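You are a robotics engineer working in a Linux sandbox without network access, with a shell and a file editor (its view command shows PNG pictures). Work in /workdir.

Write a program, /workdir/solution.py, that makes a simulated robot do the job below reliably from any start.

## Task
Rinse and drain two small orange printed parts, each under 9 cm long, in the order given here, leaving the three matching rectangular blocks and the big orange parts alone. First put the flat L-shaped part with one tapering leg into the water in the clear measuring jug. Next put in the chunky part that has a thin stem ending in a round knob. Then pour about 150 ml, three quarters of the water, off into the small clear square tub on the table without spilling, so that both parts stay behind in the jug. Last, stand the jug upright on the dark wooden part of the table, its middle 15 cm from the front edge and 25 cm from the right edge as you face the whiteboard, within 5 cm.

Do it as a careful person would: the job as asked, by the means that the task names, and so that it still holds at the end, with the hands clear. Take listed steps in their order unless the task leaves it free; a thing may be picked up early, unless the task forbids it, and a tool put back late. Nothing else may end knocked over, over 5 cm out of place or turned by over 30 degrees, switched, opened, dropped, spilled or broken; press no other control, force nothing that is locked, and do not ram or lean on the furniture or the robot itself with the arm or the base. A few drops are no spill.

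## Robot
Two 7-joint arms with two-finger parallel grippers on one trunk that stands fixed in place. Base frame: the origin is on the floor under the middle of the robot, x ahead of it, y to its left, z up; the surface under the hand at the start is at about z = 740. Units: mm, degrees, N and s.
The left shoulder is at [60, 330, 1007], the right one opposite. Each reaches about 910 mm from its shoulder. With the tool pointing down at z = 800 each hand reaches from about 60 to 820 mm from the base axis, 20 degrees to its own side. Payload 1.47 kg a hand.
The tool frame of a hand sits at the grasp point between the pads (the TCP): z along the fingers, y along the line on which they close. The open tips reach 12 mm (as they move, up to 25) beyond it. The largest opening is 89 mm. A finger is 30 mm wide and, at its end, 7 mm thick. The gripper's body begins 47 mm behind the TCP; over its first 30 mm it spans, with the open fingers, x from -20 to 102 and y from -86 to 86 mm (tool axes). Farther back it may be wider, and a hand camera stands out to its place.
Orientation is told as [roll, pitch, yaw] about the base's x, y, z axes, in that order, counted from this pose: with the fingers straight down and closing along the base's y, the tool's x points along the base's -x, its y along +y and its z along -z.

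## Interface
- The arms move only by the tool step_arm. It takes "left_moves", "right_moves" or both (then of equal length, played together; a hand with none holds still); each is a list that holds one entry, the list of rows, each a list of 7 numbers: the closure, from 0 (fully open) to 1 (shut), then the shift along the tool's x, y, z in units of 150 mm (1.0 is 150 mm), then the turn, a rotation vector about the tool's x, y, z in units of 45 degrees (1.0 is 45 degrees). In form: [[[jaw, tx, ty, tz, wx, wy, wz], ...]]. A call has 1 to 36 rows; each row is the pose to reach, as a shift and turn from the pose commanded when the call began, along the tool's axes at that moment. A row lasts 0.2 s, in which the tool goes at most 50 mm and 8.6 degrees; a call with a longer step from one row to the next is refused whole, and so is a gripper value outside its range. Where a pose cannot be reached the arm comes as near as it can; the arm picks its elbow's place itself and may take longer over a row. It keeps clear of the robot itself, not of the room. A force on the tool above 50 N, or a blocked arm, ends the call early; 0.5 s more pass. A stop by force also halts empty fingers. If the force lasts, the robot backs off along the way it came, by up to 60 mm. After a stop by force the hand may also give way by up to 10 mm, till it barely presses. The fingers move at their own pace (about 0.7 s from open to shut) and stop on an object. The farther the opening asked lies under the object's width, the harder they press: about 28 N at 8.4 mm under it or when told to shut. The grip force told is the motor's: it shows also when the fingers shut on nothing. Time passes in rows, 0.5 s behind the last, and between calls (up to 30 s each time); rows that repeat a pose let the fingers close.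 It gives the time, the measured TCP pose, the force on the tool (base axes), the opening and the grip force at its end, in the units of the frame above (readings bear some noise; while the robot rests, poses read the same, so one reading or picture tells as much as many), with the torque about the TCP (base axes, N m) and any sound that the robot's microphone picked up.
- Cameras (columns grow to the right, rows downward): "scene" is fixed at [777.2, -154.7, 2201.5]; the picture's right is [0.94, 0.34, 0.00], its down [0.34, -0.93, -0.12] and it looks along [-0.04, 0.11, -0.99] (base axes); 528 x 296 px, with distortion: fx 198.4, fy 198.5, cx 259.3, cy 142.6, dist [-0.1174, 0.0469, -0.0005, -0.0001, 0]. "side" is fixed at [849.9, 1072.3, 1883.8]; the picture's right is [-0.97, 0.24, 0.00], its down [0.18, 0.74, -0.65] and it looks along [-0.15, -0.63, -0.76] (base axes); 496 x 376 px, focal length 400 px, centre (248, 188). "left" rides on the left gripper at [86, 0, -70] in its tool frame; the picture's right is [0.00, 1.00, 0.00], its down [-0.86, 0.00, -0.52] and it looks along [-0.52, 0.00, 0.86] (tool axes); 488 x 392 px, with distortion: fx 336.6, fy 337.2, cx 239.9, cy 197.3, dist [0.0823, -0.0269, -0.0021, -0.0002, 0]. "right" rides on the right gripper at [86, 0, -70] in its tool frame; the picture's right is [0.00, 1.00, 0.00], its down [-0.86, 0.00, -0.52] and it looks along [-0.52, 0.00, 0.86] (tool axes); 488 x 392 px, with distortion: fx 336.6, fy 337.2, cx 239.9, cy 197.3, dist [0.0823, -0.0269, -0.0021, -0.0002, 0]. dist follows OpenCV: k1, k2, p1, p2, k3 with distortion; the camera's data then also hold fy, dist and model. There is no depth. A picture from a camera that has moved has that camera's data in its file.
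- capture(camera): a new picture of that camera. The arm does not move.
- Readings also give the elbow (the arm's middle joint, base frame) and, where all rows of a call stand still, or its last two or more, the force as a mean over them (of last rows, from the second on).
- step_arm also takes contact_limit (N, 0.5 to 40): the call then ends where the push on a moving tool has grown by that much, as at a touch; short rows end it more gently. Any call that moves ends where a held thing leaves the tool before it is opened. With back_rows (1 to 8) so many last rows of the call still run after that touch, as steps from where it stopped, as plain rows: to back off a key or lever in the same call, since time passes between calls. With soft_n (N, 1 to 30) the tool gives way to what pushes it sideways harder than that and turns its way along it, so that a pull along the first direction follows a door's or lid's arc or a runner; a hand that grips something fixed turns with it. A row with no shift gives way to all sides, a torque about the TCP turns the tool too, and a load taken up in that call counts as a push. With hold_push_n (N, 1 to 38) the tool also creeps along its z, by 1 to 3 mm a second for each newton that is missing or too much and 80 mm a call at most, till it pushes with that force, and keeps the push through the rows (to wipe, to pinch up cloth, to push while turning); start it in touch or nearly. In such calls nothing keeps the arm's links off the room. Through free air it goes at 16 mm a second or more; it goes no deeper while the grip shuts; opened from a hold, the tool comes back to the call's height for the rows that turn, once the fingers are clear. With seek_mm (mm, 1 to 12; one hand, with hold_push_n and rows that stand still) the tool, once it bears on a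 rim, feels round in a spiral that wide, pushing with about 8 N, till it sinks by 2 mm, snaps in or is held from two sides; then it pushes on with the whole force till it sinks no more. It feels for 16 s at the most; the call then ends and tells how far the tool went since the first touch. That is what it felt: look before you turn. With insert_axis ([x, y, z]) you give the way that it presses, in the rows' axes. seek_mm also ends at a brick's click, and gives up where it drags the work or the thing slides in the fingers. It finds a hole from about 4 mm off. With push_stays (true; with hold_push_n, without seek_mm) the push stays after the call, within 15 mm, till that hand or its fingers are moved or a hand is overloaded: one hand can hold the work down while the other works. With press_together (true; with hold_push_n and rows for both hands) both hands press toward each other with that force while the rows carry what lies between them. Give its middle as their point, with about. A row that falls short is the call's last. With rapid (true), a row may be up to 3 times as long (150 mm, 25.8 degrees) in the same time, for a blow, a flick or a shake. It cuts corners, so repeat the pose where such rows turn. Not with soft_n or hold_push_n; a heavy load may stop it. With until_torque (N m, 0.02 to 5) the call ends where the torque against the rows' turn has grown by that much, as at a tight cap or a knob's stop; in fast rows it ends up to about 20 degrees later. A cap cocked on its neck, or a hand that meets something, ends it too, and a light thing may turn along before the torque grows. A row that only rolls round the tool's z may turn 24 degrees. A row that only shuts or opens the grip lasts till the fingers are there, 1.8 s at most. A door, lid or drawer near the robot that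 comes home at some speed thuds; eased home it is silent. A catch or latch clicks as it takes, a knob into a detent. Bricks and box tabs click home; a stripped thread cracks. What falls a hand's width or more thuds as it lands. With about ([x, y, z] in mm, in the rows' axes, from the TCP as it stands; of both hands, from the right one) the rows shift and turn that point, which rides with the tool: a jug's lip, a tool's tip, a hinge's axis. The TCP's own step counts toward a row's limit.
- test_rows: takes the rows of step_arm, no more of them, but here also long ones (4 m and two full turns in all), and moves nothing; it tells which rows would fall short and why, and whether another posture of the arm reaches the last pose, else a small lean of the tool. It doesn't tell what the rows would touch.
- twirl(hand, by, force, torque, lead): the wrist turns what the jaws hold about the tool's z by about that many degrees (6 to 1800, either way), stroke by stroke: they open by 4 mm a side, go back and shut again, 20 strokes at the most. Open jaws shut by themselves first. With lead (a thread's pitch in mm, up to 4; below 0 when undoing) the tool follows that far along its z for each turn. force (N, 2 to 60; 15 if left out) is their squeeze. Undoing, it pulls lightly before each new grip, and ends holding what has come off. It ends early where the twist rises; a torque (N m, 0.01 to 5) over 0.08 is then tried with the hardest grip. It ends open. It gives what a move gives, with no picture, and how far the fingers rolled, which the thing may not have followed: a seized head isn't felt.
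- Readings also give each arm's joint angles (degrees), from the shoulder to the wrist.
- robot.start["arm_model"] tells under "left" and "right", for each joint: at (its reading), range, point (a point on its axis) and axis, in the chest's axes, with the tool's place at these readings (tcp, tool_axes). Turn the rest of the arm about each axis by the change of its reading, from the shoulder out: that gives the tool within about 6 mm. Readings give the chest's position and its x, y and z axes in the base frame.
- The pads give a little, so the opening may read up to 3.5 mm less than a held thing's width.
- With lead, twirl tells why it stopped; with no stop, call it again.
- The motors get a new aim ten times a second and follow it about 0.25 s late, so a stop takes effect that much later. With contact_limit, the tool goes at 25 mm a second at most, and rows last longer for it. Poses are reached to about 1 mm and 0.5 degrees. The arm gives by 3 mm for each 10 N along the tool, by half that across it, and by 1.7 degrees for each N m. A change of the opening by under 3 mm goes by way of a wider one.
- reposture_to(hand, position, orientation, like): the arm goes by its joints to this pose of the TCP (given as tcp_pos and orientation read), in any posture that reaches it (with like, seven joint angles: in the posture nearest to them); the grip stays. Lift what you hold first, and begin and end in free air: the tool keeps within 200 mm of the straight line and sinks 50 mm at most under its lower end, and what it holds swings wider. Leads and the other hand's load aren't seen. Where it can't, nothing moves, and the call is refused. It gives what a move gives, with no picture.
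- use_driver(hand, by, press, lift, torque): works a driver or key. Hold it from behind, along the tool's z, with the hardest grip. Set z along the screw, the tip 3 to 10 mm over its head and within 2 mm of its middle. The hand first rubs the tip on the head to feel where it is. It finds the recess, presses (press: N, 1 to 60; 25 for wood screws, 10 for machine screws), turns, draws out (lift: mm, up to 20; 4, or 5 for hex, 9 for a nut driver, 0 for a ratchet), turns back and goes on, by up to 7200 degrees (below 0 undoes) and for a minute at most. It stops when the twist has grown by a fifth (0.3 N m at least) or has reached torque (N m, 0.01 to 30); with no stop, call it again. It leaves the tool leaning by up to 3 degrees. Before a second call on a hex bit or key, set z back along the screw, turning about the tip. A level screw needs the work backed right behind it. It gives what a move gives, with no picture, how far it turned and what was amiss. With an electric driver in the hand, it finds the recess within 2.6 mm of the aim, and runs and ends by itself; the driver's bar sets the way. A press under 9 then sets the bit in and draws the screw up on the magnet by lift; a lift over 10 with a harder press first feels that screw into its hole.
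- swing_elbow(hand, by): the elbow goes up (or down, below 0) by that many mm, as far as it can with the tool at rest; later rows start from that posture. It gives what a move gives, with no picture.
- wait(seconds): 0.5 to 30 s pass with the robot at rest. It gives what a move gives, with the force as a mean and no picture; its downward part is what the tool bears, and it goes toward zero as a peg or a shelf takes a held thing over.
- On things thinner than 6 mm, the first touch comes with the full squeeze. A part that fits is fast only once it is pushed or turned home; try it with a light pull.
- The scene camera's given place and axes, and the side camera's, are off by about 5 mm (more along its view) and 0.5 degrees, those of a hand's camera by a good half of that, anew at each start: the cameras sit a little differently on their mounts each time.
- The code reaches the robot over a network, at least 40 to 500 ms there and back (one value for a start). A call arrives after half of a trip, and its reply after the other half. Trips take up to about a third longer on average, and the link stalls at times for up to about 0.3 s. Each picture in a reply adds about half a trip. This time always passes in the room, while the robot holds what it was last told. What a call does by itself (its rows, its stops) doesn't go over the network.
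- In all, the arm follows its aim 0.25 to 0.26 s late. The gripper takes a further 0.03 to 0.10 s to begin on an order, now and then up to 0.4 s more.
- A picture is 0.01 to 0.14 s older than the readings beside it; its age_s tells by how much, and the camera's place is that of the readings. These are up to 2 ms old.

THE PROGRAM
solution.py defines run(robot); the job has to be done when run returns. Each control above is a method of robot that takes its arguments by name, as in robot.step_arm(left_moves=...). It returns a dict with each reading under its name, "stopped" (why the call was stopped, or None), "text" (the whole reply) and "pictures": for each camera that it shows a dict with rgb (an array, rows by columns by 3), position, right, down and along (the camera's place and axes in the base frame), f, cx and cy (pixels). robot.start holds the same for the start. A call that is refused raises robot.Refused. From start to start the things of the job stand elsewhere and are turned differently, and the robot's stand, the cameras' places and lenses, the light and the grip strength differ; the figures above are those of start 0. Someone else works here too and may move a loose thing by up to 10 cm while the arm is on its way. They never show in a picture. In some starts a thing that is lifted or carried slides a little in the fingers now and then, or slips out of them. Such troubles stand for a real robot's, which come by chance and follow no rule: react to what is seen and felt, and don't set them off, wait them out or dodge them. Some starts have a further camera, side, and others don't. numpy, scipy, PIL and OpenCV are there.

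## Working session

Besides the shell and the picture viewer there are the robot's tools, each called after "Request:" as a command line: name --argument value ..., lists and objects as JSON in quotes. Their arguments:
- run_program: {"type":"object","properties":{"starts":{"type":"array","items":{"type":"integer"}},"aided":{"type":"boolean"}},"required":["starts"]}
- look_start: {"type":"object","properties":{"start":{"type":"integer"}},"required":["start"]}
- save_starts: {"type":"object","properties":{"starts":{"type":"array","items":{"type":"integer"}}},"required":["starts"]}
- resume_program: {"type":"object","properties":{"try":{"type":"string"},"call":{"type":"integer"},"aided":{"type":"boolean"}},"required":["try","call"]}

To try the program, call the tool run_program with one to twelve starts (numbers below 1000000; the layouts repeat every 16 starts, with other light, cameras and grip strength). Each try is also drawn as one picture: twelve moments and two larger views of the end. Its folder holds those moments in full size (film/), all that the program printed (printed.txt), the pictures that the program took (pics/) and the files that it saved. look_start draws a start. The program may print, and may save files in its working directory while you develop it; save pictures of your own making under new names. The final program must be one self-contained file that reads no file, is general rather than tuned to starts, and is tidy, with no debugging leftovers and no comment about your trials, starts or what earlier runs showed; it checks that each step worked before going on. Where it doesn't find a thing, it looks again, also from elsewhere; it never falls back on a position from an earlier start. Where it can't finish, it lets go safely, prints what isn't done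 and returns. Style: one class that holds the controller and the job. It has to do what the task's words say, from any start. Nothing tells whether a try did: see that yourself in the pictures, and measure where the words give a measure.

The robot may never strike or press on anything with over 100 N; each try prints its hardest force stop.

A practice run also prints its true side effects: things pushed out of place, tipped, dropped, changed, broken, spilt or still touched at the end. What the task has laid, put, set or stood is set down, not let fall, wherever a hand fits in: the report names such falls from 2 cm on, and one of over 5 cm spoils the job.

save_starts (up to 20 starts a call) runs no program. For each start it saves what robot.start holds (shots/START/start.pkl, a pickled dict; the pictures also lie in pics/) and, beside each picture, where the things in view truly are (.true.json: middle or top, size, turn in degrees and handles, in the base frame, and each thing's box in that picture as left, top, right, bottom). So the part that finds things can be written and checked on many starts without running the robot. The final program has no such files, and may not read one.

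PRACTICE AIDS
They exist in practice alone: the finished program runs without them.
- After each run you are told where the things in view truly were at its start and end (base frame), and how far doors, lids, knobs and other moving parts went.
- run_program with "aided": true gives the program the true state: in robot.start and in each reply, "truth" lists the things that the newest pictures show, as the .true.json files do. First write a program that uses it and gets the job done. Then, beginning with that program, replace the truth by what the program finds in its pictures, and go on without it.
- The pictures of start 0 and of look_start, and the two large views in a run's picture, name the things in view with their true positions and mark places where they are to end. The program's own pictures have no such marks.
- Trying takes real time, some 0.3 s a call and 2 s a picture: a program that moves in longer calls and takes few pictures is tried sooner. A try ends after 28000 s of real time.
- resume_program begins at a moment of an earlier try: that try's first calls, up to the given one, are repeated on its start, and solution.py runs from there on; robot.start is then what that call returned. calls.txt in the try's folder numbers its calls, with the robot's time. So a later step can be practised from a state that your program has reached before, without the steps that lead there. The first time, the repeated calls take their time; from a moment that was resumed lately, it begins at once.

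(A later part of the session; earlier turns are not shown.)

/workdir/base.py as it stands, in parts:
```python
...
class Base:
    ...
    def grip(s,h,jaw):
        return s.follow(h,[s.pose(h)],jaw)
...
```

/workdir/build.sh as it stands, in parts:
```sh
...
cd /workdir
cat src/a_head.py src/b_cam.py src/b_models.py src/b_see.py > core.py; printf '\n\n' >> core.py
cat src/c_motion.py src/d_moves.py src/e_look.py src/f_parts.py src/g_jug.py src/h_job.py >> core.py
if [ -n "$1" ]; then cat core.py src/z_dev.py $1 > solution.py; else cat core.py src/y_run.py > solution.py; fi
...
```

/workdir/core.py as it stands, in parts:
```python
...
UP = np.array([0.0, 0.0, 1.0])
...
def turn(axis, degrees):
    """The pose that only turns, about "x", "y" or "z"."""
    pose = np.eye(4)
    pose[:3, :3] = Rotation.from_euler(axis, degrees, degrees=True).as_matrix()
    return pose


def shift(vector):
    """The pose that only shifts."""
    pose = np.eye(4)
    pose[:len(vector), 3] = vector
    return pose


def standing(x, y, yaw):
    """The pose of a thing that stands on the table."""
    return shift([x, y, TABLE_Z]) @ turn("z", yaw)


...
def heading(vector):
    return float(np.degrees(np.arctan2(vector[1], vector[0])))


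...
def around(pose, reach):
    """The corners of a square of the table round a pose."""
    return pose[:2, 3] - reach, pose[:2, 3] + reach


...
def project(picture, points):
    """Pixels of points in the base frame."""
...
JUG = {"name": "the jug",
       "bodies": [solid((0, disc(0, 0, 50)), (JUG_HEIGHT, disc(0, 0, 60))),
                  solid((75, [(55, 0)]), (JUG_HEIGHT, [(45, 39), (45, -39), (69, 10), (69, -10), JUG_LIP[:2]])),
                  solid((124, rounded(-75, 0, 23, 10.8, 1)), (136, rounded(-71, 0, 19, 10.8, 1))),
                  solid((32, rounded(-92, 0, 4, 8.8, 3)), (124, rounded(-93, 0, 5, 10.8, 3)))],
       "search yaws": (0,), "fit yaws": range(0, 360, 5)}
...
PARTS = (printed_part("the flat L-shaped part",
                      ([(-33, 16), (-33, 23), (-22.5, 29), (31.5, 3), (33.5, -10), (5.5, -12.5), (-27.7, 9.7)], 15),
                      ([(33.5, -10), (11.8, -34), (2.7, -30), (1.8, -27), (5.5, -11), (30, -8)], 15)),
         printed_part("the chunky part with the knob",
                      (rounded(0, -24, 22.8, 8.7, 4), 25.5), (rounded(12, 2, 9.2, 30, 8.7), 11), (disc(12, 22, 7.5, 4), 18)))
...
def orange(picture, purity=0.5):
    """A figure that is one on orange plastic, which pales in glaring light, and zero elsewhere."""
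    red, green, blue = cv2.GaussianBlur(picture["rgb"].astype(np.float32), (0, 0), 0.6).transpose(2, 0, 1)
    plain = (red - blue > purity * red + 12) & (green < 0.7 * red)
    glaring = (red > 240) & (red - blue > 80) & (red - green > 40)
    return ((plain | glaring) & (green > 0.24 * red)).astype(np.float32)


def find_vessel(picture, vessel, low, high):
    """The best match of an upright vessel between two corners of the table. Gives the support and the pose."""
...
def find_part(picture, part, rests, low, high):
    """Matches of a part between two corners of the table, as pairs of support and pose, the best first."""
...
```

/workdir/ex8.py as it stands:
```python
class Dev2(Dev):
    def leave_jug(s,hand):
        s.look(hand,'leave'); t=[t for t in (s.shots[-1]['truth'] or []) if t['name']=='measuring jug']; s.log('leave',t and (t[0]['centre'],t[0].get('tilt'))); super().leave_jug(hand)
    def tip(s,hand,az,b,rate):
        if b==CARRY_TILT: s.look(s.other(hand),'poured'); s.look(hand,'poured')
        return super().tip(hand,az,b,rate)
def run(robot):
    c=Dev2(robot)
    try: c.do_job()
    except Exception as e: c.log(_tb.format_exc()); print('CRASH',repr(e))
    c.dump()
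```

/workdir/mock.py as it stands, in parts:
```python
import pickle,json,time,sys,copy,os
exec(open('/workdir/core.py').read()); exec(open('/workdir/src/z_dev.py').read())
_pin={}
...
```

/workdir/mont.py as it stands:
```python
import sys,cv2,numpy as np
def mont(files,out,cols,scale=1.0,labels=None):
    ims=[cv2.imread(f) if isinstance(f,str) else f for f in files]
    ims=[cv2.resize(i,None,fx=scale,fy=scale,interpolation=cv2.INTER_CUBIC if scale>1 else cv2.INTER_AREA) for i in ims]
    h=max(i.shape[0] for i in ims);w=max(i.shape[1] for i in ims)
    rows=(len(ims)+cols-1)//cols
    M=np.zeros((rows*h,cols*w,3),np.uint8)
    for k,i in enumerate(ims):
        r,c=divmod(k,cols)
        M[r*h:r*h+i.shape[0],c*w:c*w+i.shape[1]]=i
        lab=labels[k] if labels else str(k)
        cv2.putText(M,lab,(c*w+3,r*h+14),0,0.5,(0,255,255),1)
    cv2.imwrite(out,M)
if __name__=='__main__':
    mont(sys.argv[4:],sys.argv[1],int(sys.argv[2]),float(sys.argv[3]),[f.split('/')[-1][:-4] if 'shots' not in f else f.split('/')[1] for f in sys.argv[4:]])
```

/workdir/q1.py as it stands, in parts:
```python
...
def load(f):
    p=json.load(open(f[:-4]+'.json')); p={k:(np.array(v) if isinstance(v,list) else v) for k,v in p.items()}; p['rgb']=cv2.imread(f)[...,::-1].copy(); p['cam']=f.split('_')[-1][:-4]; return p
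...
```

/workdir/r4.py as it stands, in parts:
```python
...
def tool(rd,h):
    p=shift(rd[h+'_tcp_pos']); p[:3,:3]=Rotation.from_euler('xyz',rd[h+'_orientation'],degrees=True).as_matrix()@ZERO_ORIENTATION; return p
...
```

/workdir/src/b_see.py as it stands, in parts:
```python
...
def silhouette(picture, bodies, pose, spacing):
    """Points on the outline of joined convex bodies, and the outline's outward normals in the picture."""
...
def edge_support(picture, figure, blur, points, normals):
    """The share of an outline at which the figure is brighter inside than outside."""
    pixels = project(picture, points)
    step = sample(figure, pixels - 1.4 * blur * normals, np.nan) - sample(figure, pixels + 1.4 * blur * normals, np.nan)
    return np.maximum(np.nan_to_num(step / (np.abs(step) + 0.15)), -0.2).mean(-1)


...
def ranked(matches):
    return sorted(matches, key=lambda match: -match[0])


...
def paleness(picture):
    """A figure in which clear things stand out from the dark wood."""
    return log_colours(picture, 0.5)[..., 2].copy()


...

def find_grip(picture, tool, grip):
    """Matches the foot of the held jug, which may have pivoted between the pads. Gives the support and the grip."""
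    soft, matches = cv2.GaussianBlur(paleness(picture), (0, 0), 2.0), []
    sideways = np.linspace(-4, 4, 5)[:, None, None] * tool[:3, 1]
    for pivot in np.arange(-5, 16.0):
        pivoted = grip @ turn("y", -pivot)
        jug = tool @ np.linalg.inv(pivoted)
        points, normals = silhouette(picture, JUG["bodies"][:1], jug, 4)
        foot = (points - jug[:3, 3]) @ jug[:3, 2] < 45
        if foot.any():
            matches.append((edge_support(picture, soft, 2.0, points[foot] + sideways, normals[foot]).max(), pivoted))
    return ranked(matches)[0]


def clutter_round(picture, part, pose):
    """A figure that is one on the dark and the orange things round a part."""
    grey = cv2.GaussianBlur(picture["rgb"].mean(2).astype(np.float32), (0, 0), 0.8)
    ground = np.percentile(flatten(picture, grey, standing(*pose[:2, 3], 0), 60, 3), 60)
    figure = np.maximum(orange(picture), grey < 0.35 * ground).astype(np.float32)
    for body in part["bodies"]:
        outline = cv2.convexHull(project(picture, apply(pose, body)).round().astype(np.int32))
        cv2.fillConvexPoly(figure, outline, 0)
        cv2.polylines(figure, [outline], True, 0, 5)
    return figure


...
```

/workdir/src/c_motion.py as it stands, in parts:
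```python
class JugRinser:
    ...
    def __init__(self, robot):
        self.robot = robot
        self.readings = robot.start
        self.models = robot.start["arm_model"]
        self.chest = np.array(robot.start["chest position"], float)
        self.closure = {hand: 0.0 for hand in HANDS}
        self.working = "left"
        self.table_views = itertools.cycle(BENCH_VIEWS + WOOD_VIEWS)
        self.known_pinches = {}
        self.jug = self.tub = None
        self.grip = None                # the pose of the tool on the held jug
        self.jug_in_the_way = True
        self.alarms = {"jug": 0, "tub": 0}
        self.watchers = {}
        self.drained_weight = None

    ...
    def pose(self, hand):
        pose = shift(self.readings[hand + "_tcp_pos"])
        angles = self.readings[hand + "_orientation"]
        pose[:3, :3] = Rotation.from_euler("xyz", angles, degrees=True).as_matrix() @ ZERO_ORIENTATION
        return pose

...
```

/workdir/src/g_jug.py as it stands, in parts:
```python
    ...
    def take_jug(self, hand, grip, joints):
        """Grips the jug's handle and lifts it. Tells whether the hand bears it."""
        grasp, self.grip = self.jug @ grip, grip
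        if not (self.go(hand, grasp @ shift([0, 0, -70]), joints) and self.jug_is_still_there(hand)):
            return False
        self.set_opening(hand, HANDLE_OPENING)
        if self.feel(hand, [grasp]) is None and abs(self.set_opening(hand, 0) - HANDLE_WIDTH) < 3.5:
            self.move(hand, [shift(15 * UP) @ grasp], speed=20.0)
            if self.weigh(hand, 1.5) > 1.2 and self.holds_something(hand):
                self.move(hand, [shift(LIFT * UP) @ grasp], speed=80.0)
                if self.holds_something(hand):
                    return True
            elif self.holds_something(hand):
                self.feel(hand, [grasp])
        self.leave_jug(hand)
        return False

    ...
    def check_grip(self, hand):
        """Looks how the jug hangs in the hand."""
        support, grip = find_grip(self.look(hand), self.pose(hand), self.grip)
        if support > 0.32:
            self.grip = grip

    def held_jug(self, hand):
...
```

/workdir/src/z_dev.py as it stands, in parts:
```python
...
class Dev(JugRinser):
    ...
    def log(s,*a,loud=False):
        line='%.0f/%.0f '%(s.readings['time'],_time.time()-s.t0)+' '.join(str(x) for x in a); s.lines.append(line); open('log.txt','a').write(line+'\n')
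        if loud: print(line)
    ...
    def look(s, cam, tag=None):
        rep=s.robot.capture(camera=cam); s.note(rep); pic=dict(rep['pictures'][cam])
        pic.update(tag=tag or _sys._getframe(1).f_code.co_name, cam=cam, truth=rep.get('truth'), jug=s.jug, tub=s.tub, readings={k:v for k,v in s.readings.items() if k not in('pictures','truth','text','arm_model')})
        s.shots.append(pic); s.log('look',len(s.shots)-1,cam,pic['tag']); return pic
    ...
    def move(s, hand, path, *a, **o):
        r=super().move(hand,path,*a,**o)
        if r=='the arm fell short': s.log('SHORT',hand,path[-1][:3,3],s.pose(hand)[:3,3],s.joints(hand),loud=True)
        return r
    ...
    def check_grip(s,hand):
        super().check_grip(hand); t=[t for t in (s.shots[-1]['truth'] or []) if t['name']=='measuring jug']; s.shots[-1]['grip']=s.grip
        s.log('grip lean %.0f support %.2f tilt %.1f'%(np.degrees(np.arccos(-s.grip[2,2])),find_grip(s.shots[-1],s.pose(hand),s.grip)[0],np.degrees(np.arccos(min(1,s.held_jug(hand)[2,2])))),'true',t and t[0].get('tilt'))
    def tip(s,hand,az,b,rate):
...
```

```bash
cd /workdir && python3 - <<'E'
p='src/b_see.py'; s=open(p).read()
i=s.index('def find_grip'); j=s.index('def clutter_round')
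s=s[:i]+'''def find_pivot(picture, tool, grip):
    """Matches the foot of the held jug. Gives the support and the angle by which it has pivoted between the pads."""
    soft, matches = cv2.GaussianBlur(paleness(picture), (0, 0), 2.0), [(0.0, 0.0)]
    sideways = np.linspace(-4, 4, 5)[:, None, None] * tool[:3, 1]
    for pivot in np.arange(-6, 16, 0.5):
        jug = tool @ turn("y", pivot) @ np.linalg.inv(grip)
        points, normals = silhouette(picture, JUG["bodies"][:1], jug, 4)
        foot = (points - jug[:3, 3]) @ jug[:3, 2] < 45
        if foot.any():
            matches.append((edge_support(picture, soft, 2.0, points[foot] + sideways, normals[foot]).max(), pivot))
    return ranked(matches)[0]


'''+s[j:]
open(p,'w').write(s)
p='src/g_jug.py'; s=open(p).read()
s=s.replace('''        support, grip = find_grip(self.look(hand), self.pose(hand), self.grip)
        if support > 0.32:
            self.grip = grip
''','''        support, pivot = find_pivot(self.look(hand), self.pose(hand), self.grip)
        if support > 0.4:
            self.grip = self.grip @ turn("y", self.pivot_error - pivot)
''')
s=s.replace('''< 3.5:
            self.move(hand, [shift(15 * UP) @ grasp], speed=20.0)
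''','''< 3.5:
            self.pivot_error = np.clip(find_pivot(self.look(hand), self.pose(hand), grip)[1], -4, 4)
            self.move(hand, [shift(15 * UP) @ grasp], speed=20.0)
''')
open(p,'w').write(s)
p='src/c_motion.py'; s=open(p).read()
s=s.replace('''on the held jug
''','''on the held jug
        self.pivot_error = 0.0          # the pivot that the hand's camera shows while the jug still stands
''')
open(p,'w').write(s)
p='src/z_dev.py'; s=open(p).read()
s=s.replace("s.log('grip lean %.0f support %.2f tilt %.1f'%(np.degrees(np.arccos(-s.grip[2,2])),find_grip(","s.log('grip lean %.0f err %.1f support %.2f tilt %.1f'%(np.degrees(np.arccos(-s.grip[2,2])),s.pivot_error,find_pivot(")
open(p,'w').write(s)
E
./build.sh ex8.py && python3 mock.py show 14 | tail -4 | cut -c1-150
```

```text
1205 solution.py
  273 look 18 left look_down
  273 locate the jug (367 -276 -118) area 3000
  277 reposture left True [-21. -31. -20. 124.  27.  77. -17.] 
  end 277 s, cpu 57, worst 0.35 [-0. -0.]
```

Request:
run_program --starts '[24,25,26,27,28,29,30,31]' --aided true

```text
start 24: the program ran to its end; ended at 378 s after 106 calls; force stops 0; side effects: none; picture: runs/018_start24/film.png
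truly, at the start (base frame, mm): printed gripper finger middle [608.0, 322.0, 747.0], turned 4.0 degrees; measuring jug middle [420.0, -119.0, 812.0], turned 128.0 degrees; printed pivot arm middle [849.0, -128.0, 753.0], turned -90.0 degrees; empty parts tub middle [396.0, 66.0, 782.0], turned -51.0 degrees; work table top [713.0, 90.0, 740.0], turned -90.0 degrees; block two brass insert middle [500.0, 135.0, 757.0], slid to 0.0 (shut 0.0, open 4.0); block three brass insert middle [500.0, 70.0, 757.0], slid to 0.0 (shut 0.0, open 4.0); block one brass insert middle [500.0, 200.0, 757.0], slid to 0.0 (shut 0.0, open 4.0); printed mount block middle [500.0, 135.0, 748.0], turned -95.0 degrees; printed mount block middle [500.0, 70.0, 748.0], turned -87.0 degrees; printed mount block middle [500.0, 200.0, 748.0], turned -86.0 degrees; signal wire middle [544.0, -116.0, 741.0]; signal wire middle [546.0, -114.0, 741.0]
truly, at the end (base frame, mm): printed gripper finger middle [390.0, -276.0, 751.0], turned -26.0 degrees; measuring jug middle [380.0, -267.0, 812.0], turned 87.0 degrees; printed pivot arm middle [373.0, -294.0, 757.0], turned -133.0 degrees; empty parts tub middle [396.0, 66.0, 782.0], turned -51.0 degrees; work table top [713.0, 90.0, 740.0], turned -90.0 degrees; cycloid disc middle [512.0, 380.0, 744.0], turned -90.0 degrees; harness wire middle [532.0, -671.0, 772.0]
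truly, parts that move: block two brass insert slides from 0 (shut) to 4 (open) mm: 0 at the start, 0 to 0 on the way, 0 at the end; block three brass insert slides from 0 (shut) to 4 (open) mm: 0 at the start, 0 to 0 on the way, 0 at the end; block one brass insert slides from 0 (shut) to 4 (open) mm: 0 at the start, 0 to 0 on the way, 0 at the end; motor six rotor turns from 0 (shut) to 360 (open) degrees: 0 at the start, 0 to 0 on the way, 0 at the end; iron heat key slides from 0 (shut) to 2 (open) mm: -0 at the start, -0 to -0 on the way, -0 at the end; press carriage slides from 0 (shut) to 32 (open) mm: -0 at the start, -0 to -0 on the way, -0 at the end
351/952 poured True 151 ml
The job is done.

start 25: the program ran to its end; ended at 379 s after 110 calls; force stops 0; side effects: none; picture: runs/018_start25/film.png
truly, at the start (base frame, mm): printed gripper finger middle [715.0, 346.0, 747.0], turned -152.0 degrees; measuring jug middle [482.0, -75.0, 812.0], turned -90.0 degrees; printed pivot arm middle [690.0, -33.0, 753.0], turned -141.0 degrees; empty parts tub middle [448.0, 229.0, 782.0], turned -80.0 degrees; work table top [763.0, 140.0, 740.0], turned -90.0 degrees
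truly, at the end (base frame, mm): printed gripper finger middle [461.0, -218.0, 763.0], turned 84.0 degrees; measuring jug middle [428.0, -222.0, 812.0], turned -170.0 degrees; printed pivot arm middle [461.0, -207.0, 786.0], turned 69.0 degrees; empty parts tub middle [448.0, 229.0, 782.0], turned -80.0 degrees; work table top [763.0, 140.0, 740.0], turned -90.0 degrees; cycloid disc middle [562.0, 430.0, 744.0], turned -90.0 degrees; harness wire middle [582.0, -621.0, 772.0]
truly, parts that move: block three brass insert slides from 0 (shut) to 4 (open) mm: 0 at the start, 0 to 0 on the way, 0 at the end; block two brass insert slides from 0 (shut) to 4 (open) mm: 0 at the start, 0 to 0 on the way, 0 at the end; block one brass insert slides from 0 (shut) to 4 (open) mm: 0 at the start, 0 to 0 on the way, 0 at the end; motor six rotor turns from 0 (shut) to 360 (open) degrees: 0 at the start, 0 to 0 on the way, 0 at the end
350/957 poured True 144 ml
The job is done.

start 26: the program ran to its end; ended at 421 s after 116 calls; force stops 0; side effects: none; picture: runs/018_start26/film.png
truly, at the start (base frame, mm): printed gripper finger middle [754.0, 336.0, 747.0], turned -80.0 degrees; measuring jug middle [482.0, -125.0, 812.0], turned -90.0 degrees; printed pivot arm middle [786.0, -158.0, 753.0], turned -105.0 degrees; empty parts tub middle [421.0, 183.0, 782.0], turned -121.0 degrees; work table top [763.0, 90.0, 740.0], turned -90.0 degrees; rubber stud cap middle [674.0, 626.0, 765.0], turned -176.0 degrees; reset lever middle [701.0, 628.0, 771.0], turned to 0.3 degrees (shut 0.0, open 35.0); trip button middle [711.0, 600.0, 776.0], slid to -0.0 (shut 0.0, open 3.0); circuit breaker middle [707.0, 616.0, 757.0], turned -176.0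 degrees; rubber stud cap middle [741.0, 605.0, 765.0], turned -176.0 degrees; wrapped terminal strip middle [710.0, 498.0, 751.0], turned -179.0 degrees
truly, at the end (base frame, mm): printed gripper finger middle [455.0, -273.0, 763.0], turned 57.0 degrees; measuring jug middle [426.0, -266.0, 812.0], turned 150.0 degrees; printed pivot arm middle [443.0, -299.0, 790.0], turned 116.0 degrees; empty parts tub middle [421.0, 183.0, 782.0], turned -121.0 degrees; work table top [763.0, 90.0, 740.0], turned -90.0 degrees
truly, parts that move: reset lever turns from 0 (shut) to 35 (open) degrees: 0.3 at the start, 0.3 to 0.3 on the way, 0.3 at the end; trip button slides from 0 (shut) to 3 (open) mm: -0 at the start, -0 to -0 on the way, -0 at the end; block one brass insert slides from 0 (shut) to 4 (open) mm: 0 at the start, 0 to 0 on the way, 0 at the end; block three brass insert slides from 0 (shut) to 4 (open) mm: 0 at the start, 0 to 0 on the way, 0 at the end; block two brass insert slides from 0 (shut) to 4 (open) mm: 0 at the start, 0 to 0 on the way, 0 at the end; motor six rotor turns from 0 (shut) to 360 (open) degrees: 0 at the start, 0 to 0 on the way, 0 at the end
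390/1005 poured True 146 ml
The job is done.

start 27: the program ran to its end; ended at 929 s after 226 calls; force stops 0; side effects: none; picture: runs/018_start27/film.png
truly, at the start (base frame, mm): printed gripper finger middle [626.0, 292.0, 747.0], turned 179.0 degrees; measuring jug middle [482.0, -25.0, 812.0], turned -90.0 degrees; printed pivot arm middle [813.0, -64.0, 753.0], turned -29.0 degrees; empty parts tub middle [444.0, 191.0, 782.0], turned -16.0 degrees; work table top [763.0, 190.0, 740.0], turned -90.0 degrees; block three brass insert middle [550.0, 170.0, 757.0], slid to 0.0 (shut 0.0, open 4.0); block two brass insert middle [550.0, 235.0, 757.0], slid to 0.0 (shut 0.0, open 4.0); printed mount block middle [550.0, 170.0, 748.0], turned -87.0 degrees; printed mount block middle [550.0, 235.0, 748.0], turned -95.0 degrees; printed mount block middle [550.0, 300.0, 748.0], turned -86.0 degrees
truly, at the end (base frame, mm): printed gripper finger middle [470.0, -158.0, 797.0], turned 114.0 degrees; measuring jug middle [423.0, -175.0, 812.0], turned -149.0 degrees; printed pivot arm middle [449.0, -161.0, 767.0], turned 102.0 degrees; empty parts tub middle [444.0, 191.0, 782.0], turned -16.0 degrees; work table top [763.0, 190.0, 740.0], turned -90.0 degrees; harness wire middle [582.0, -571.0, 772.0]; cycloid disc middle [562.0, 480.0, 744.0], turned -90.0 degrees; harness wire middle [568.0, -576.0, 756.0]; harness wire middle [593.0, -595.0, 772.0]
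truly, parts that move: block three brass insert slides from 0 (shut) to 4 (open) mm: 0 at the start, 0 to 0 on the way, 0 at the end; block two brass insert slides from 0 (shut) to 4 (open) mm: 0 at the start, 0 to 0 on the way, 0 at the end; block one brass insert slides from 0 (shut) to 4 (open) mm: 0 at the start, 0 to 0 on the way, 0 at the end; motor six rotor turns from 0 (shut) to 360 (open) degrees: 0 at the start, 0 to 0 on the way, 0 at the end; trip button slides from 0 (shut) to 3 (open) mm: -0 at the start, -0 to -0 on the way, -0 at the end; upper maroon cart drawer slides from 0 (shut) to 260 (open) mm: 112 at the start, 112 to 112 on the way, 112 at the end
313/599 find the flat L-shaped part (556 -680 7) z 769
554/906 find the flat L-shaped part (625 284 178) z 748
solution.py:1169: RuntimeWarning: invalid value encountered in arccos
  r=super().plan_pinch(*a); s.log('pinch plan',r and (r[0],'%.2f'%r[2][0],r[2][1][1][:3,3],'az %.0f lean %.0f w %.0f'%(heading(r[2][1][1][:3,0]),np.degrees(np.arccos(-r[2][1][1][2,2])),r[2][2]))); return r
902/1598 poured True 144 ml
The job is done.

start 28: the program ran to its end; ended at 405 s after 109 calls; force stops 0; side effects: none; picture: runs/018_start28/film.png
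truly, at the start (base frame, mm): printed gripper finger middle [647.0, 353.0, 747.0], turned 132.0 degrees; measuring jug middle [432.0, -75.0, 812.0], turned -90.0 degrees; printed pivot arm middle [789.0, -96.0, 753.0], turned 154.0 degrees; empty parts tub middle [404.0, 84.0, 782.0], turned 169.0 degrees; work table top [713.0, 140.0, 740.0], turned -90.0 degrees; block three brass insert middle [500.0, 120.0, 757.0], slid to 0.0 (shut 0.0, open 4.0); block two brass insert middle [500.0, 185.0, 757.0], slid to 0.0 (shut 0.0, open 4.0); printed mount block middle [500.0, 120.0, 748.0], turned -87.0 degrees; printed mount block middle [500.0, 185.0, 748.0], turned -95.0 degrees; block one brass insert middle [500.0, 250.0, 757.0], slid to 0.0 (shut 0.0, open 4.0); printed mount block middle [500.0, 250.0, 748.0], turned -86.0 degrees; new ring bearing middle [512.0, 340.0, 743.0], turned -90.0 degrees; signal wire middle [546.0, -64.0, 741.0]; signal wire middle [544.0, -66.0, 741.0]
truly, at the end (base frame, mm): printed gripper finger middle [362.0, -187.0, 761.0], turned 59.0 degrees; measuring jug middle [380.0, -219.0, 812.0], turned -48.0 degrees; printed pivot arm middle [355.0, -205.0, 773.0], turned -111.0 degrees; empty parts tub middle [404.0, 84.0, 782.0], turned 169.0 degrees; work table top [713.0, 140.0, 740.0], turned -90.0 degrees; cycloid disc middle [512.0, 430.0, 744.0], turned -90.0 degrees; harness wire middle [532.0, -621.0, 772.0]; harness wire middle [543.0, -645.0, 772.0]; harness wire middle [518.0, -626.0, 756.0]; harness wire middle [542.0, -609.0, 755.0]; heat shrink pack middle [667.0, -690.0, 872.0], turned -90.0 degrees; harness wire middle [540.0, -657.0, 767.0]
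truly, parts that move: block three brass insert slides from 0 (shut) to 4 (open) mm: 0 at the start, 0 to 0 on the way, 0 at the end; block two brass insert slides from 0 (shut) to 4 (open) mm: 0 at the start, 0 to 0 on the way, 0 at the end; block one brass insert slides from 0 (shut) to 4 (open) mm: 0 at the start, 0 to 0 on the way, 0 at the end; motor six rotor turns from 0 (shut) to 360 (open) degrees: 0 at the start, 0 to 0 on the way, 0 at the end; iron heat key slides from 0 (shut) to 2 (open) mm: -0 at the start, -0 to -0 on the way, -0 at the end; press carriage slides from 0 (shut) to 32 (open) mm: -0 at the start, -0 to -0 on the way, -0 at the end
379/1042 poured True 150 ml
The job is done.

start 29: the program ran to its end; ended at 647 s after 134 calls; force stops 0; side effects: none; picture: runs/018_start29/film.png
truly, at the start (base frame, mm): printed gripper finger middle [629.0, 372.0, 747.0], turned 6.0 degrees; measuring jug middle [418.0, 3.0, 812.0], turned 67.0 degrees; printed pivot arm middle [658.0, 18.0, 753.0], turned 23.0 degrees; empty parts tub middle [370.0, 160.0, 782.0], turned 179.0 degrees; work table top [713.0, 190.0, 740.0], turned -90.0 degrees; block two brass insert middle [500.0, 235.0, 757.0], slid to 0.0 (shut 0.0, open 4.0); block three brass insert middle [500.0, 170.0, 757.0], slid to 0.0 (shut 0.0, open 4.0); printed mount block middle [500.0, 235.0, 748.0], turned -95.0 degrees; block one brass insert middle [500.0, 300.0, 757.0], slid to 0.0 (shut 0.0, open 4.0); printed mount block middle [500.0, 170.0, 748.0], turned -87.0 degrees; printed mount block middle [500.0, 300.0, 748.0], turned -86.0 degrees
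truly, at the end (base frame, mm): printed gripper finger middle [629.0, 372.0, 747.0], turned 6.0 degrees; measuring jug middle [418.0, 3.0, 812.0], turned 67.0 degrees; printed pivot arm middle [658.0, 18.0, 753.0], turned 23.0 degrees; empty parts tub middle [370.0, 160.0, 782.0], turned 179.0 degrees; work table top [713.0, 190.0, 740.0], turned -90.0 degrees; harness wire middle [532.0, -571.0, 772.0]; cycloid disc middle [512.0, 480.0, 744.0], turned -90.0 degrees; heat shrink pack middle [667.0, -640.0, 872.0], turned -90.0 degrees; harness wire middle [543.0, -595.0, 772.0]; harness wire middle [518.0, -576.0, 756.0]; harness wire middle [540.0, -607.0, 767.0]; harness wire middle [542.0, -559.0, 755.0]; new ring bearing middle [512.0, 390.0, 743.0], turned -90.0 degrees; harness wire middle [531.0, -649.0, 773.0]
truly, parts that move: block two brass insert slides from 0 (shut) to 4 (open) mm: 0 at the start, 0 to 0 on the way, 0 at the end; block three brass insert slides from 0 (shut) to 4 (open) mm: 0 at the start, 0 to 0 on the way, 0 at the end; block one brass insert slides from 0 (shut) to 4 (open) mm: 0 at the start, 0 to 0 on the way, 0 at the end; motor six rotor turns from 0 (shut) to 360 (open) degrees: 0 at the start, 0 to 0 on the way, 0 at the end; iron heat key slides from 0 (shut) to 2 (open) mm: -0 at the start, -0 to -0 on the way, -0 at the end; trip button slides from 0 (shut) to 3 (open) mm: -0 at the start, -0 to -0 on the way, -0 at the end; reset lever turns from 0 (shut) to 35 (open) degrees: 0.3 at the start, 0.3 to 0.3 on the way, 0.3 at the end
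202/465 find the flat L-shaped part (664 31 24) z 769
249/524 find the flat L-shaped part (665 -3 -65) z 769
338/616 find the flat L-shaped part (629 373 6) z 748
Stopped: the flat L-shaped part is not to be seen on the table. Not done: put the flat L-shaped part into the jug; put the chunky part with the knob into the jug; pour the water off; stand the jug at its place.

start 30: the program ran to its end; ended at 249 s after 66 calls; force stops 0; side effects: none; picture: runs/018_start30/film.png
truly, at the start (base frame, mm): printed gripper finger middle [663.0, 214.0, 747.0], turned 150.0 degrees; measuring jug middle [425.0, -120.0, 812.0], turned 62.0 degrees; printed pivot arm middle [632.0, -116.0, 753.0], turned 12.0 degrees; empty parts tub middle [398.0, 228.0, 782.0], turned -49.0 degrees; work table top [713.0, 90.0, 740.0], turned -90.0 degrees; block two brass insert middle [500.0, 135.0, 757.0], slid to 0.0 (shut 0.0, open 4.0); block one brass insert middle [500.0, 200.0, 757.0], slid to 0.0 (shut 0.0, open 4.0); block three brass insert middle [500.0, 70.0, 757.0], slid to 0.0 (shut 0.0, open 4.0); printed mount block middle [500.0, 135.0, 748.0], turned -95.0 degrees; printed mount block middle [500.0, 200.0, 748.0], turned -86.0 degrees; printed mount block middle [500.0, 70.0, 748.0], turned -87.0 degrees; new ring bearing middle [512.0, 290.0, 743.0], turned -90.0 degrees; signal wire middle [544.0, -116.0, 741.0]; signal wire middle [546.0, -114.0, 741.0]
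truly, at the end (base frame, mm): printed gripper finger middle [600.0, 234.0, 747.0], turned 131.0 degrees; measuring jug middle [425.0, -120.0, 812.0], turned 62.0 degrees; printed pivot arm middle [632.0, -116.0, 753.0], turned 12.0 degrees; empty parts tub middle [398.0, 228.0, 782.0], turned -49.0 degrees; work table top [713.0, 90.0, 740.0], turned -90.0 degrees; cycloid disc middle [512.0, 380.0, 744.0], turned -90.0 degrees; harness wire middle [532.0, -671.0, 772.0]
truly, parts that move: block two brass insert slides from 0 (shut) to 4 (open) mm: 0 at the start, 0 to 0 on the way, 0 at the end; block one brass insert slides from 0 (shut) to 4 (open) mm: 0 at the start, 0 to 0 on the way, 0 at the end; block three brass insert slides from 0 (shut) to 4 (open) mm: 0 at the start, 0 to 0 on the way, 0 at the end; motor six rotor turns from 0 (shut) to 360 (open) degrees: 0 at the start, 0 to 0 on the way, 0 at the end
74/132 pinched False 88.8
80/172 find the flat L-shaped part (592 238 131) z 748
146/257 still there False
Stopped: the jug is not to be seen standing on the table. Not done: put the flat L-shaped part into the jug; put the chunky part with the knob into the jug; pour the water off; stand the jug at its place.

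start 31: the program ran to its end; ended at 414 s after 112 calls; force stops 0; side effects: none; picture: runs/018_start31/film.png
truly, at the start (base frame, mm): printed gripper finger middle [747.0, 271.0, 747.0], turned 29.0 degrees; measuring jug middle [532.0, -75.0, 812.0], turned -90.0 degrees; printed pivot arm middle [826.0, -111.0, 753.0], turned 97.0 degrees; empty parts tub middle [464.0, 86.0, 782.0], turned 137.0 degrees; work table top [813.0, 140.0, 740.0], turned -90.0 degrees
truly, at the end (base frame, mm): printed gripper finger middle [442.0, -212.0, 776.0], turned 6.0 degrees; measuring jug middle [482.0, -221.0, 812.0], turned -49.0 degrees; printed pivot arm middle [489.0, -196.0, 777.0], turned 44.0 degrees; empty parts tub middle [464.0, 86.0, 782.0], turned 137.0 degrees; work table top [813.0, 140.0, 740.0], turned -90.0 degrees
truly, parts that move: block three brass insert slides from 0 (shut) to 4 (open) mm: 0 at the start, 0 to 0 on the way, 0 at the end; block two brass insert slides from 0 (shut) to 4 (open) mm: 0 at the start, 0 to 0 on the way, 0 at the end; block one brass insert slides from 0 (shut) to 4 (open) mm: 0 at the start, 0 to 0 on the way, 0 at the end; motor six rotor turns from 0 (shut) to 360 (open) degrees: 0 at the start, 0 to 0 on the way, 0 at the end
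solution.py:1169: RuntimeWarning: invalid value encountered in arccos
  r=super().plan_pinch(*a); s.log('pinch plan',r and (r[0],'%.2f'%r[2][0],r[2][1][1][:3,3],'az %.0f lean %.0f w %.0f'%(heading(r[2][1][1][:3,0]),np.degrees(np.arccos(-r[2][1][1][2,2])),r[2][2]))); return r
388/1030 poured True 160 ml
The job is done.
```

```bash
cd /workdir; grep -v reposture runs/018_start30/log.txt | sed 's/array//g; s/  */ /g' | cut -c1-130 | tail -32; cat > r5.py <<'E'
import pickle,sys,numpy as np,cv2
from mont import mont
ims=[];labs=[]
for a in sys.argv[3:]:
    r,idx=a.split(':')
    S=pickle.load(open(f'runs/{r}/shots.pkl','rb'))
    for i in map(int,idx.split(',')): ims.append(S[i]['rgb'][...,::-1].copy()); labs.append(f"{r[-7:]} {i} {S[i]['cam']} {S[i]['tag']}")
mont(ims,'v/s.png',int(sys.argv[1]),float(sys.argv[2]),labs)
E
python3 r5.py 3 1.2 018_start27:4,6 018_start29:4,5 018_start30:1,4
```

```text
8/7 look 0 left views
15/20 look 1 left look_down
15/25 locate the jug (416 -129 -119) area 0
21/30 look 2 left views
29/44 look 3 left look_down
29/49 locate the tub (395 225 41) area 0
34/54 look 4 left views
34/73 find the flat L-shaped part (652 212 149) z 748
34/98 pinch plan ('left', '0.37', ([656., 200., 768.]), 'az -61 lean 0 w 24')
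58/113 look 5 left pick
67/128 TRUTH printed gripper finger [663.0, 214.0, 747.0] 150.0 -> [600.0, 233.0, 747.0] 131.0 0
69/129 release [661. 204. 769.] 0.3 [0.0, 0.1, -0.5]
74/132 pinched False 88.8
80/139 look 6 left look_down
80/172 find the flat L-shaped part (592 238 131) z 748
80/176 pinch plan ('left', '0.71', ([595., 251., 767.]), 'az -76 lean 0 w 42')
112/193 look 7 left pick
124/209 pinched True 43.3
135/223 look 8 left jug_is_still_there
135/233 still there True
146/243 look 9 left jug_is_still_there
146/257 still there False
154/267 look 10 left look_down
161/283 look 11 left views
168/303 look 12 left look_down
176/313 look 13 right views
189/332 look 14 left look_down
196/341 look 15 left views
205/359 look 16 right views
217/381 look 17 left look_down
238/406 release [598. 250. 767.] 43.3 [-0.5, 1.3, 0.5]
```

View /workdir/v/s.png

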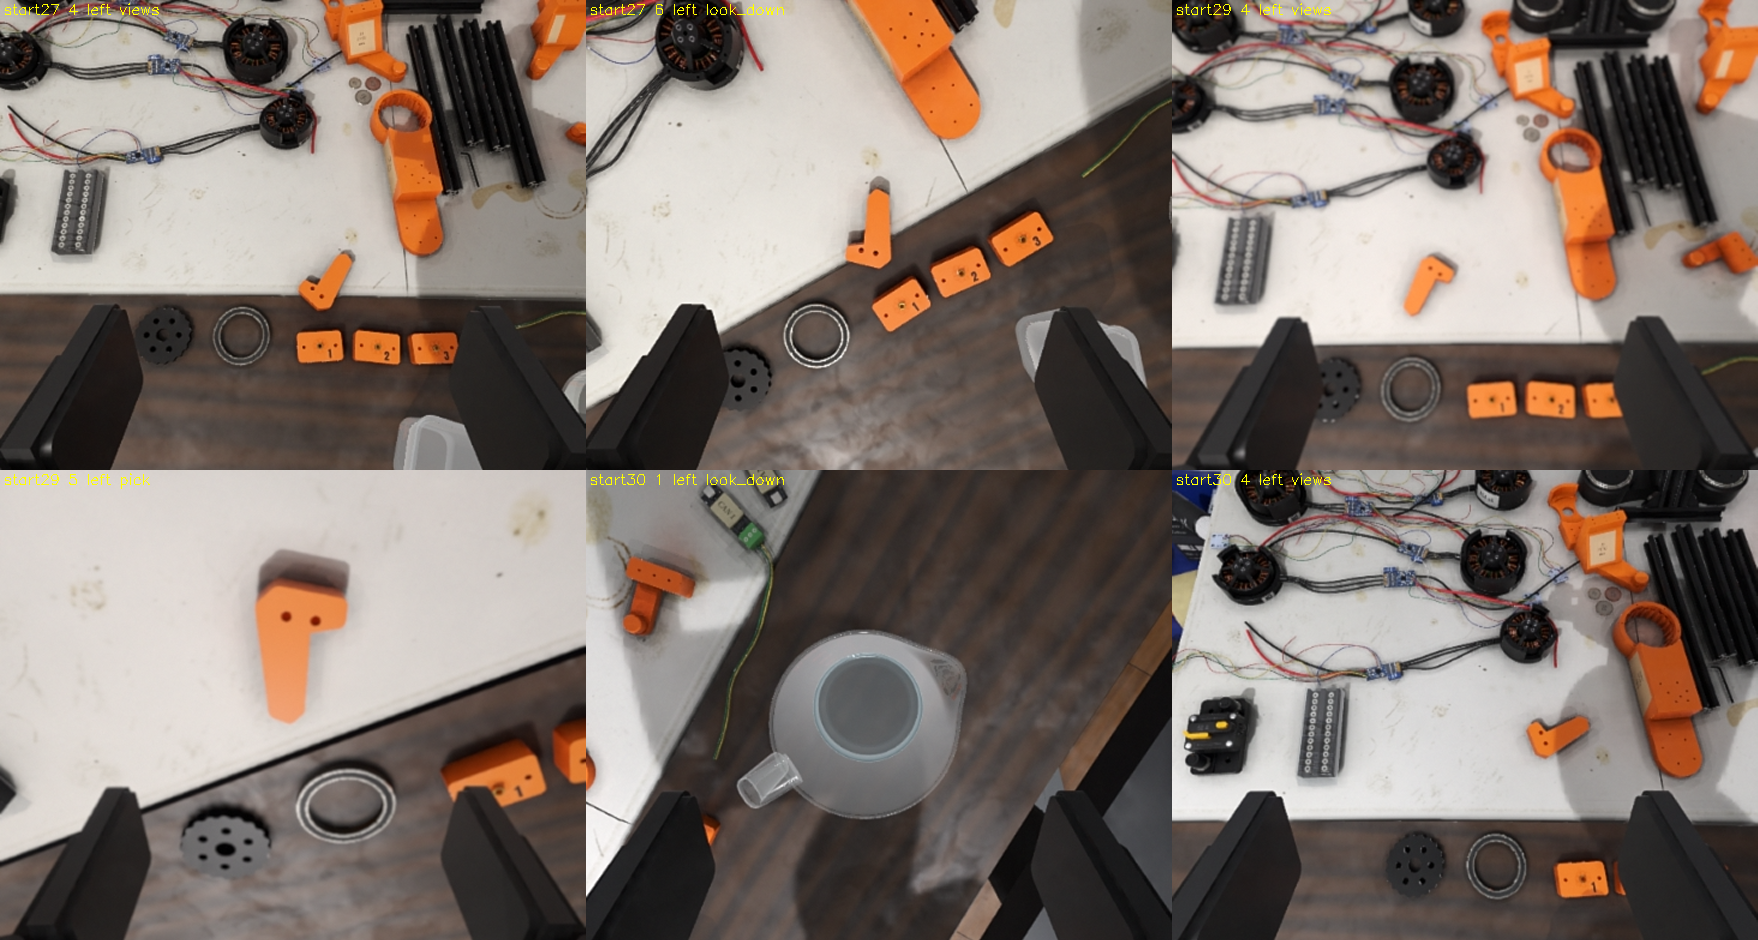

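```bash
cd /workdir && cat > r6.py <<'E'
import pickle,sys,numpy as np,cv2
from core import *
from mont import mont
ims=[];labs=[]
for r,idx in (('018_start27',(4,5)),('018_start29',(4,5))):
    S=pickle.load(open(f'runs/{r}/shots.pkl','rb'))
    for i in idx:
        s=S[i]; t=[t for t in s['truth'] if t['name']=='printed gripper finger'][0]
        near=standing(*t['centre'][:2],0)
        m=find_part(s,PARTS[0],PARTS[0]['rests'][:1],*around(near,100))
        u=project(s,np.array(t['centre'],float)).astype(int)
        crop=s['rgb'][max(0,u[1]-70):u[1]+70,max(0,u[0]-70):u[0]+70]; mk=orange(s)[max(0,u[1]-70):u[1]+70,max(0,u[0]-70):u[0]+70]
        print(r,i,s['tag'],[round(float(a[0]),2) for a in m[:3]],[tuple(s['rgb'][u[1]+d,u[0]]) for d in(-10,0,10,20)].__str__().replace('np.uint8',''))
        ims+= [cv2.resize(crop[...,::-1].copy(),(200,200)),cv2.resize(np.dstack([mk*255]*3).astype(np.uint8),(200,200))]; labs+=[f'{r[-2:]} {i}','']
S=pickle.load(open('runs/018_start30/shots.pkl','rb'))
for i in (8,9,10,12,14,17):
    s=S[i]; sup,p=find_vessel(s,JUG,*around(s['jug'],150)); print(30,i,s['tag'],round(float(sup),2),p[:2,3].round(),round(heading(p[:3,0])))
    ims.append(cv2.resize(s['rgb'][...,::-1].copy(),(250,200))); labs.append(str(i))
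ims=[cv2.resize(i,(330,270)) for i in ims]
mont(ims,'v/s.png',4,1.0,labs)
E
python3 r6.py
```

```text
018_start27 4 views [0.51, 0.27, 0.26] [((170), (162), (156)), ((230), (122), (45)), ((143), (39), (0)), ((224), (120), (53))]
018_start27 5 pick [0.46, 0.25, 0.24] [((226), (138), (84)), ((227), (142), (90)), ((226), (143), (95)), ((229), (147), (102))]
018_start29 4 views [0.51, 0.51, 0.32] [((255), (153), (78)), ((255), (151), (74)), ((245), (149), (84)), ((192), (178), (172))]
018_start29 5 pick [0.44, 0.44, 0.44] [((236), (144), (81)), ((237), (146), (85)), ((238), (148), (90)), ((239), (150), (93))]
30 8 jug_is_still_there 0.48 [ 418. -132.] -114
30 9 jug_is_still_there 0.3 [ 417. -133.] -116
30 10 look_down 0.33 [ 416. -131.] -89
30 12 look_down 0.34 [ 417. -127.] -119
30 14 look_down 0.41 [ 416. -131.] -118
30 17 look_down 0.39 [ 416. -133.] -118
```

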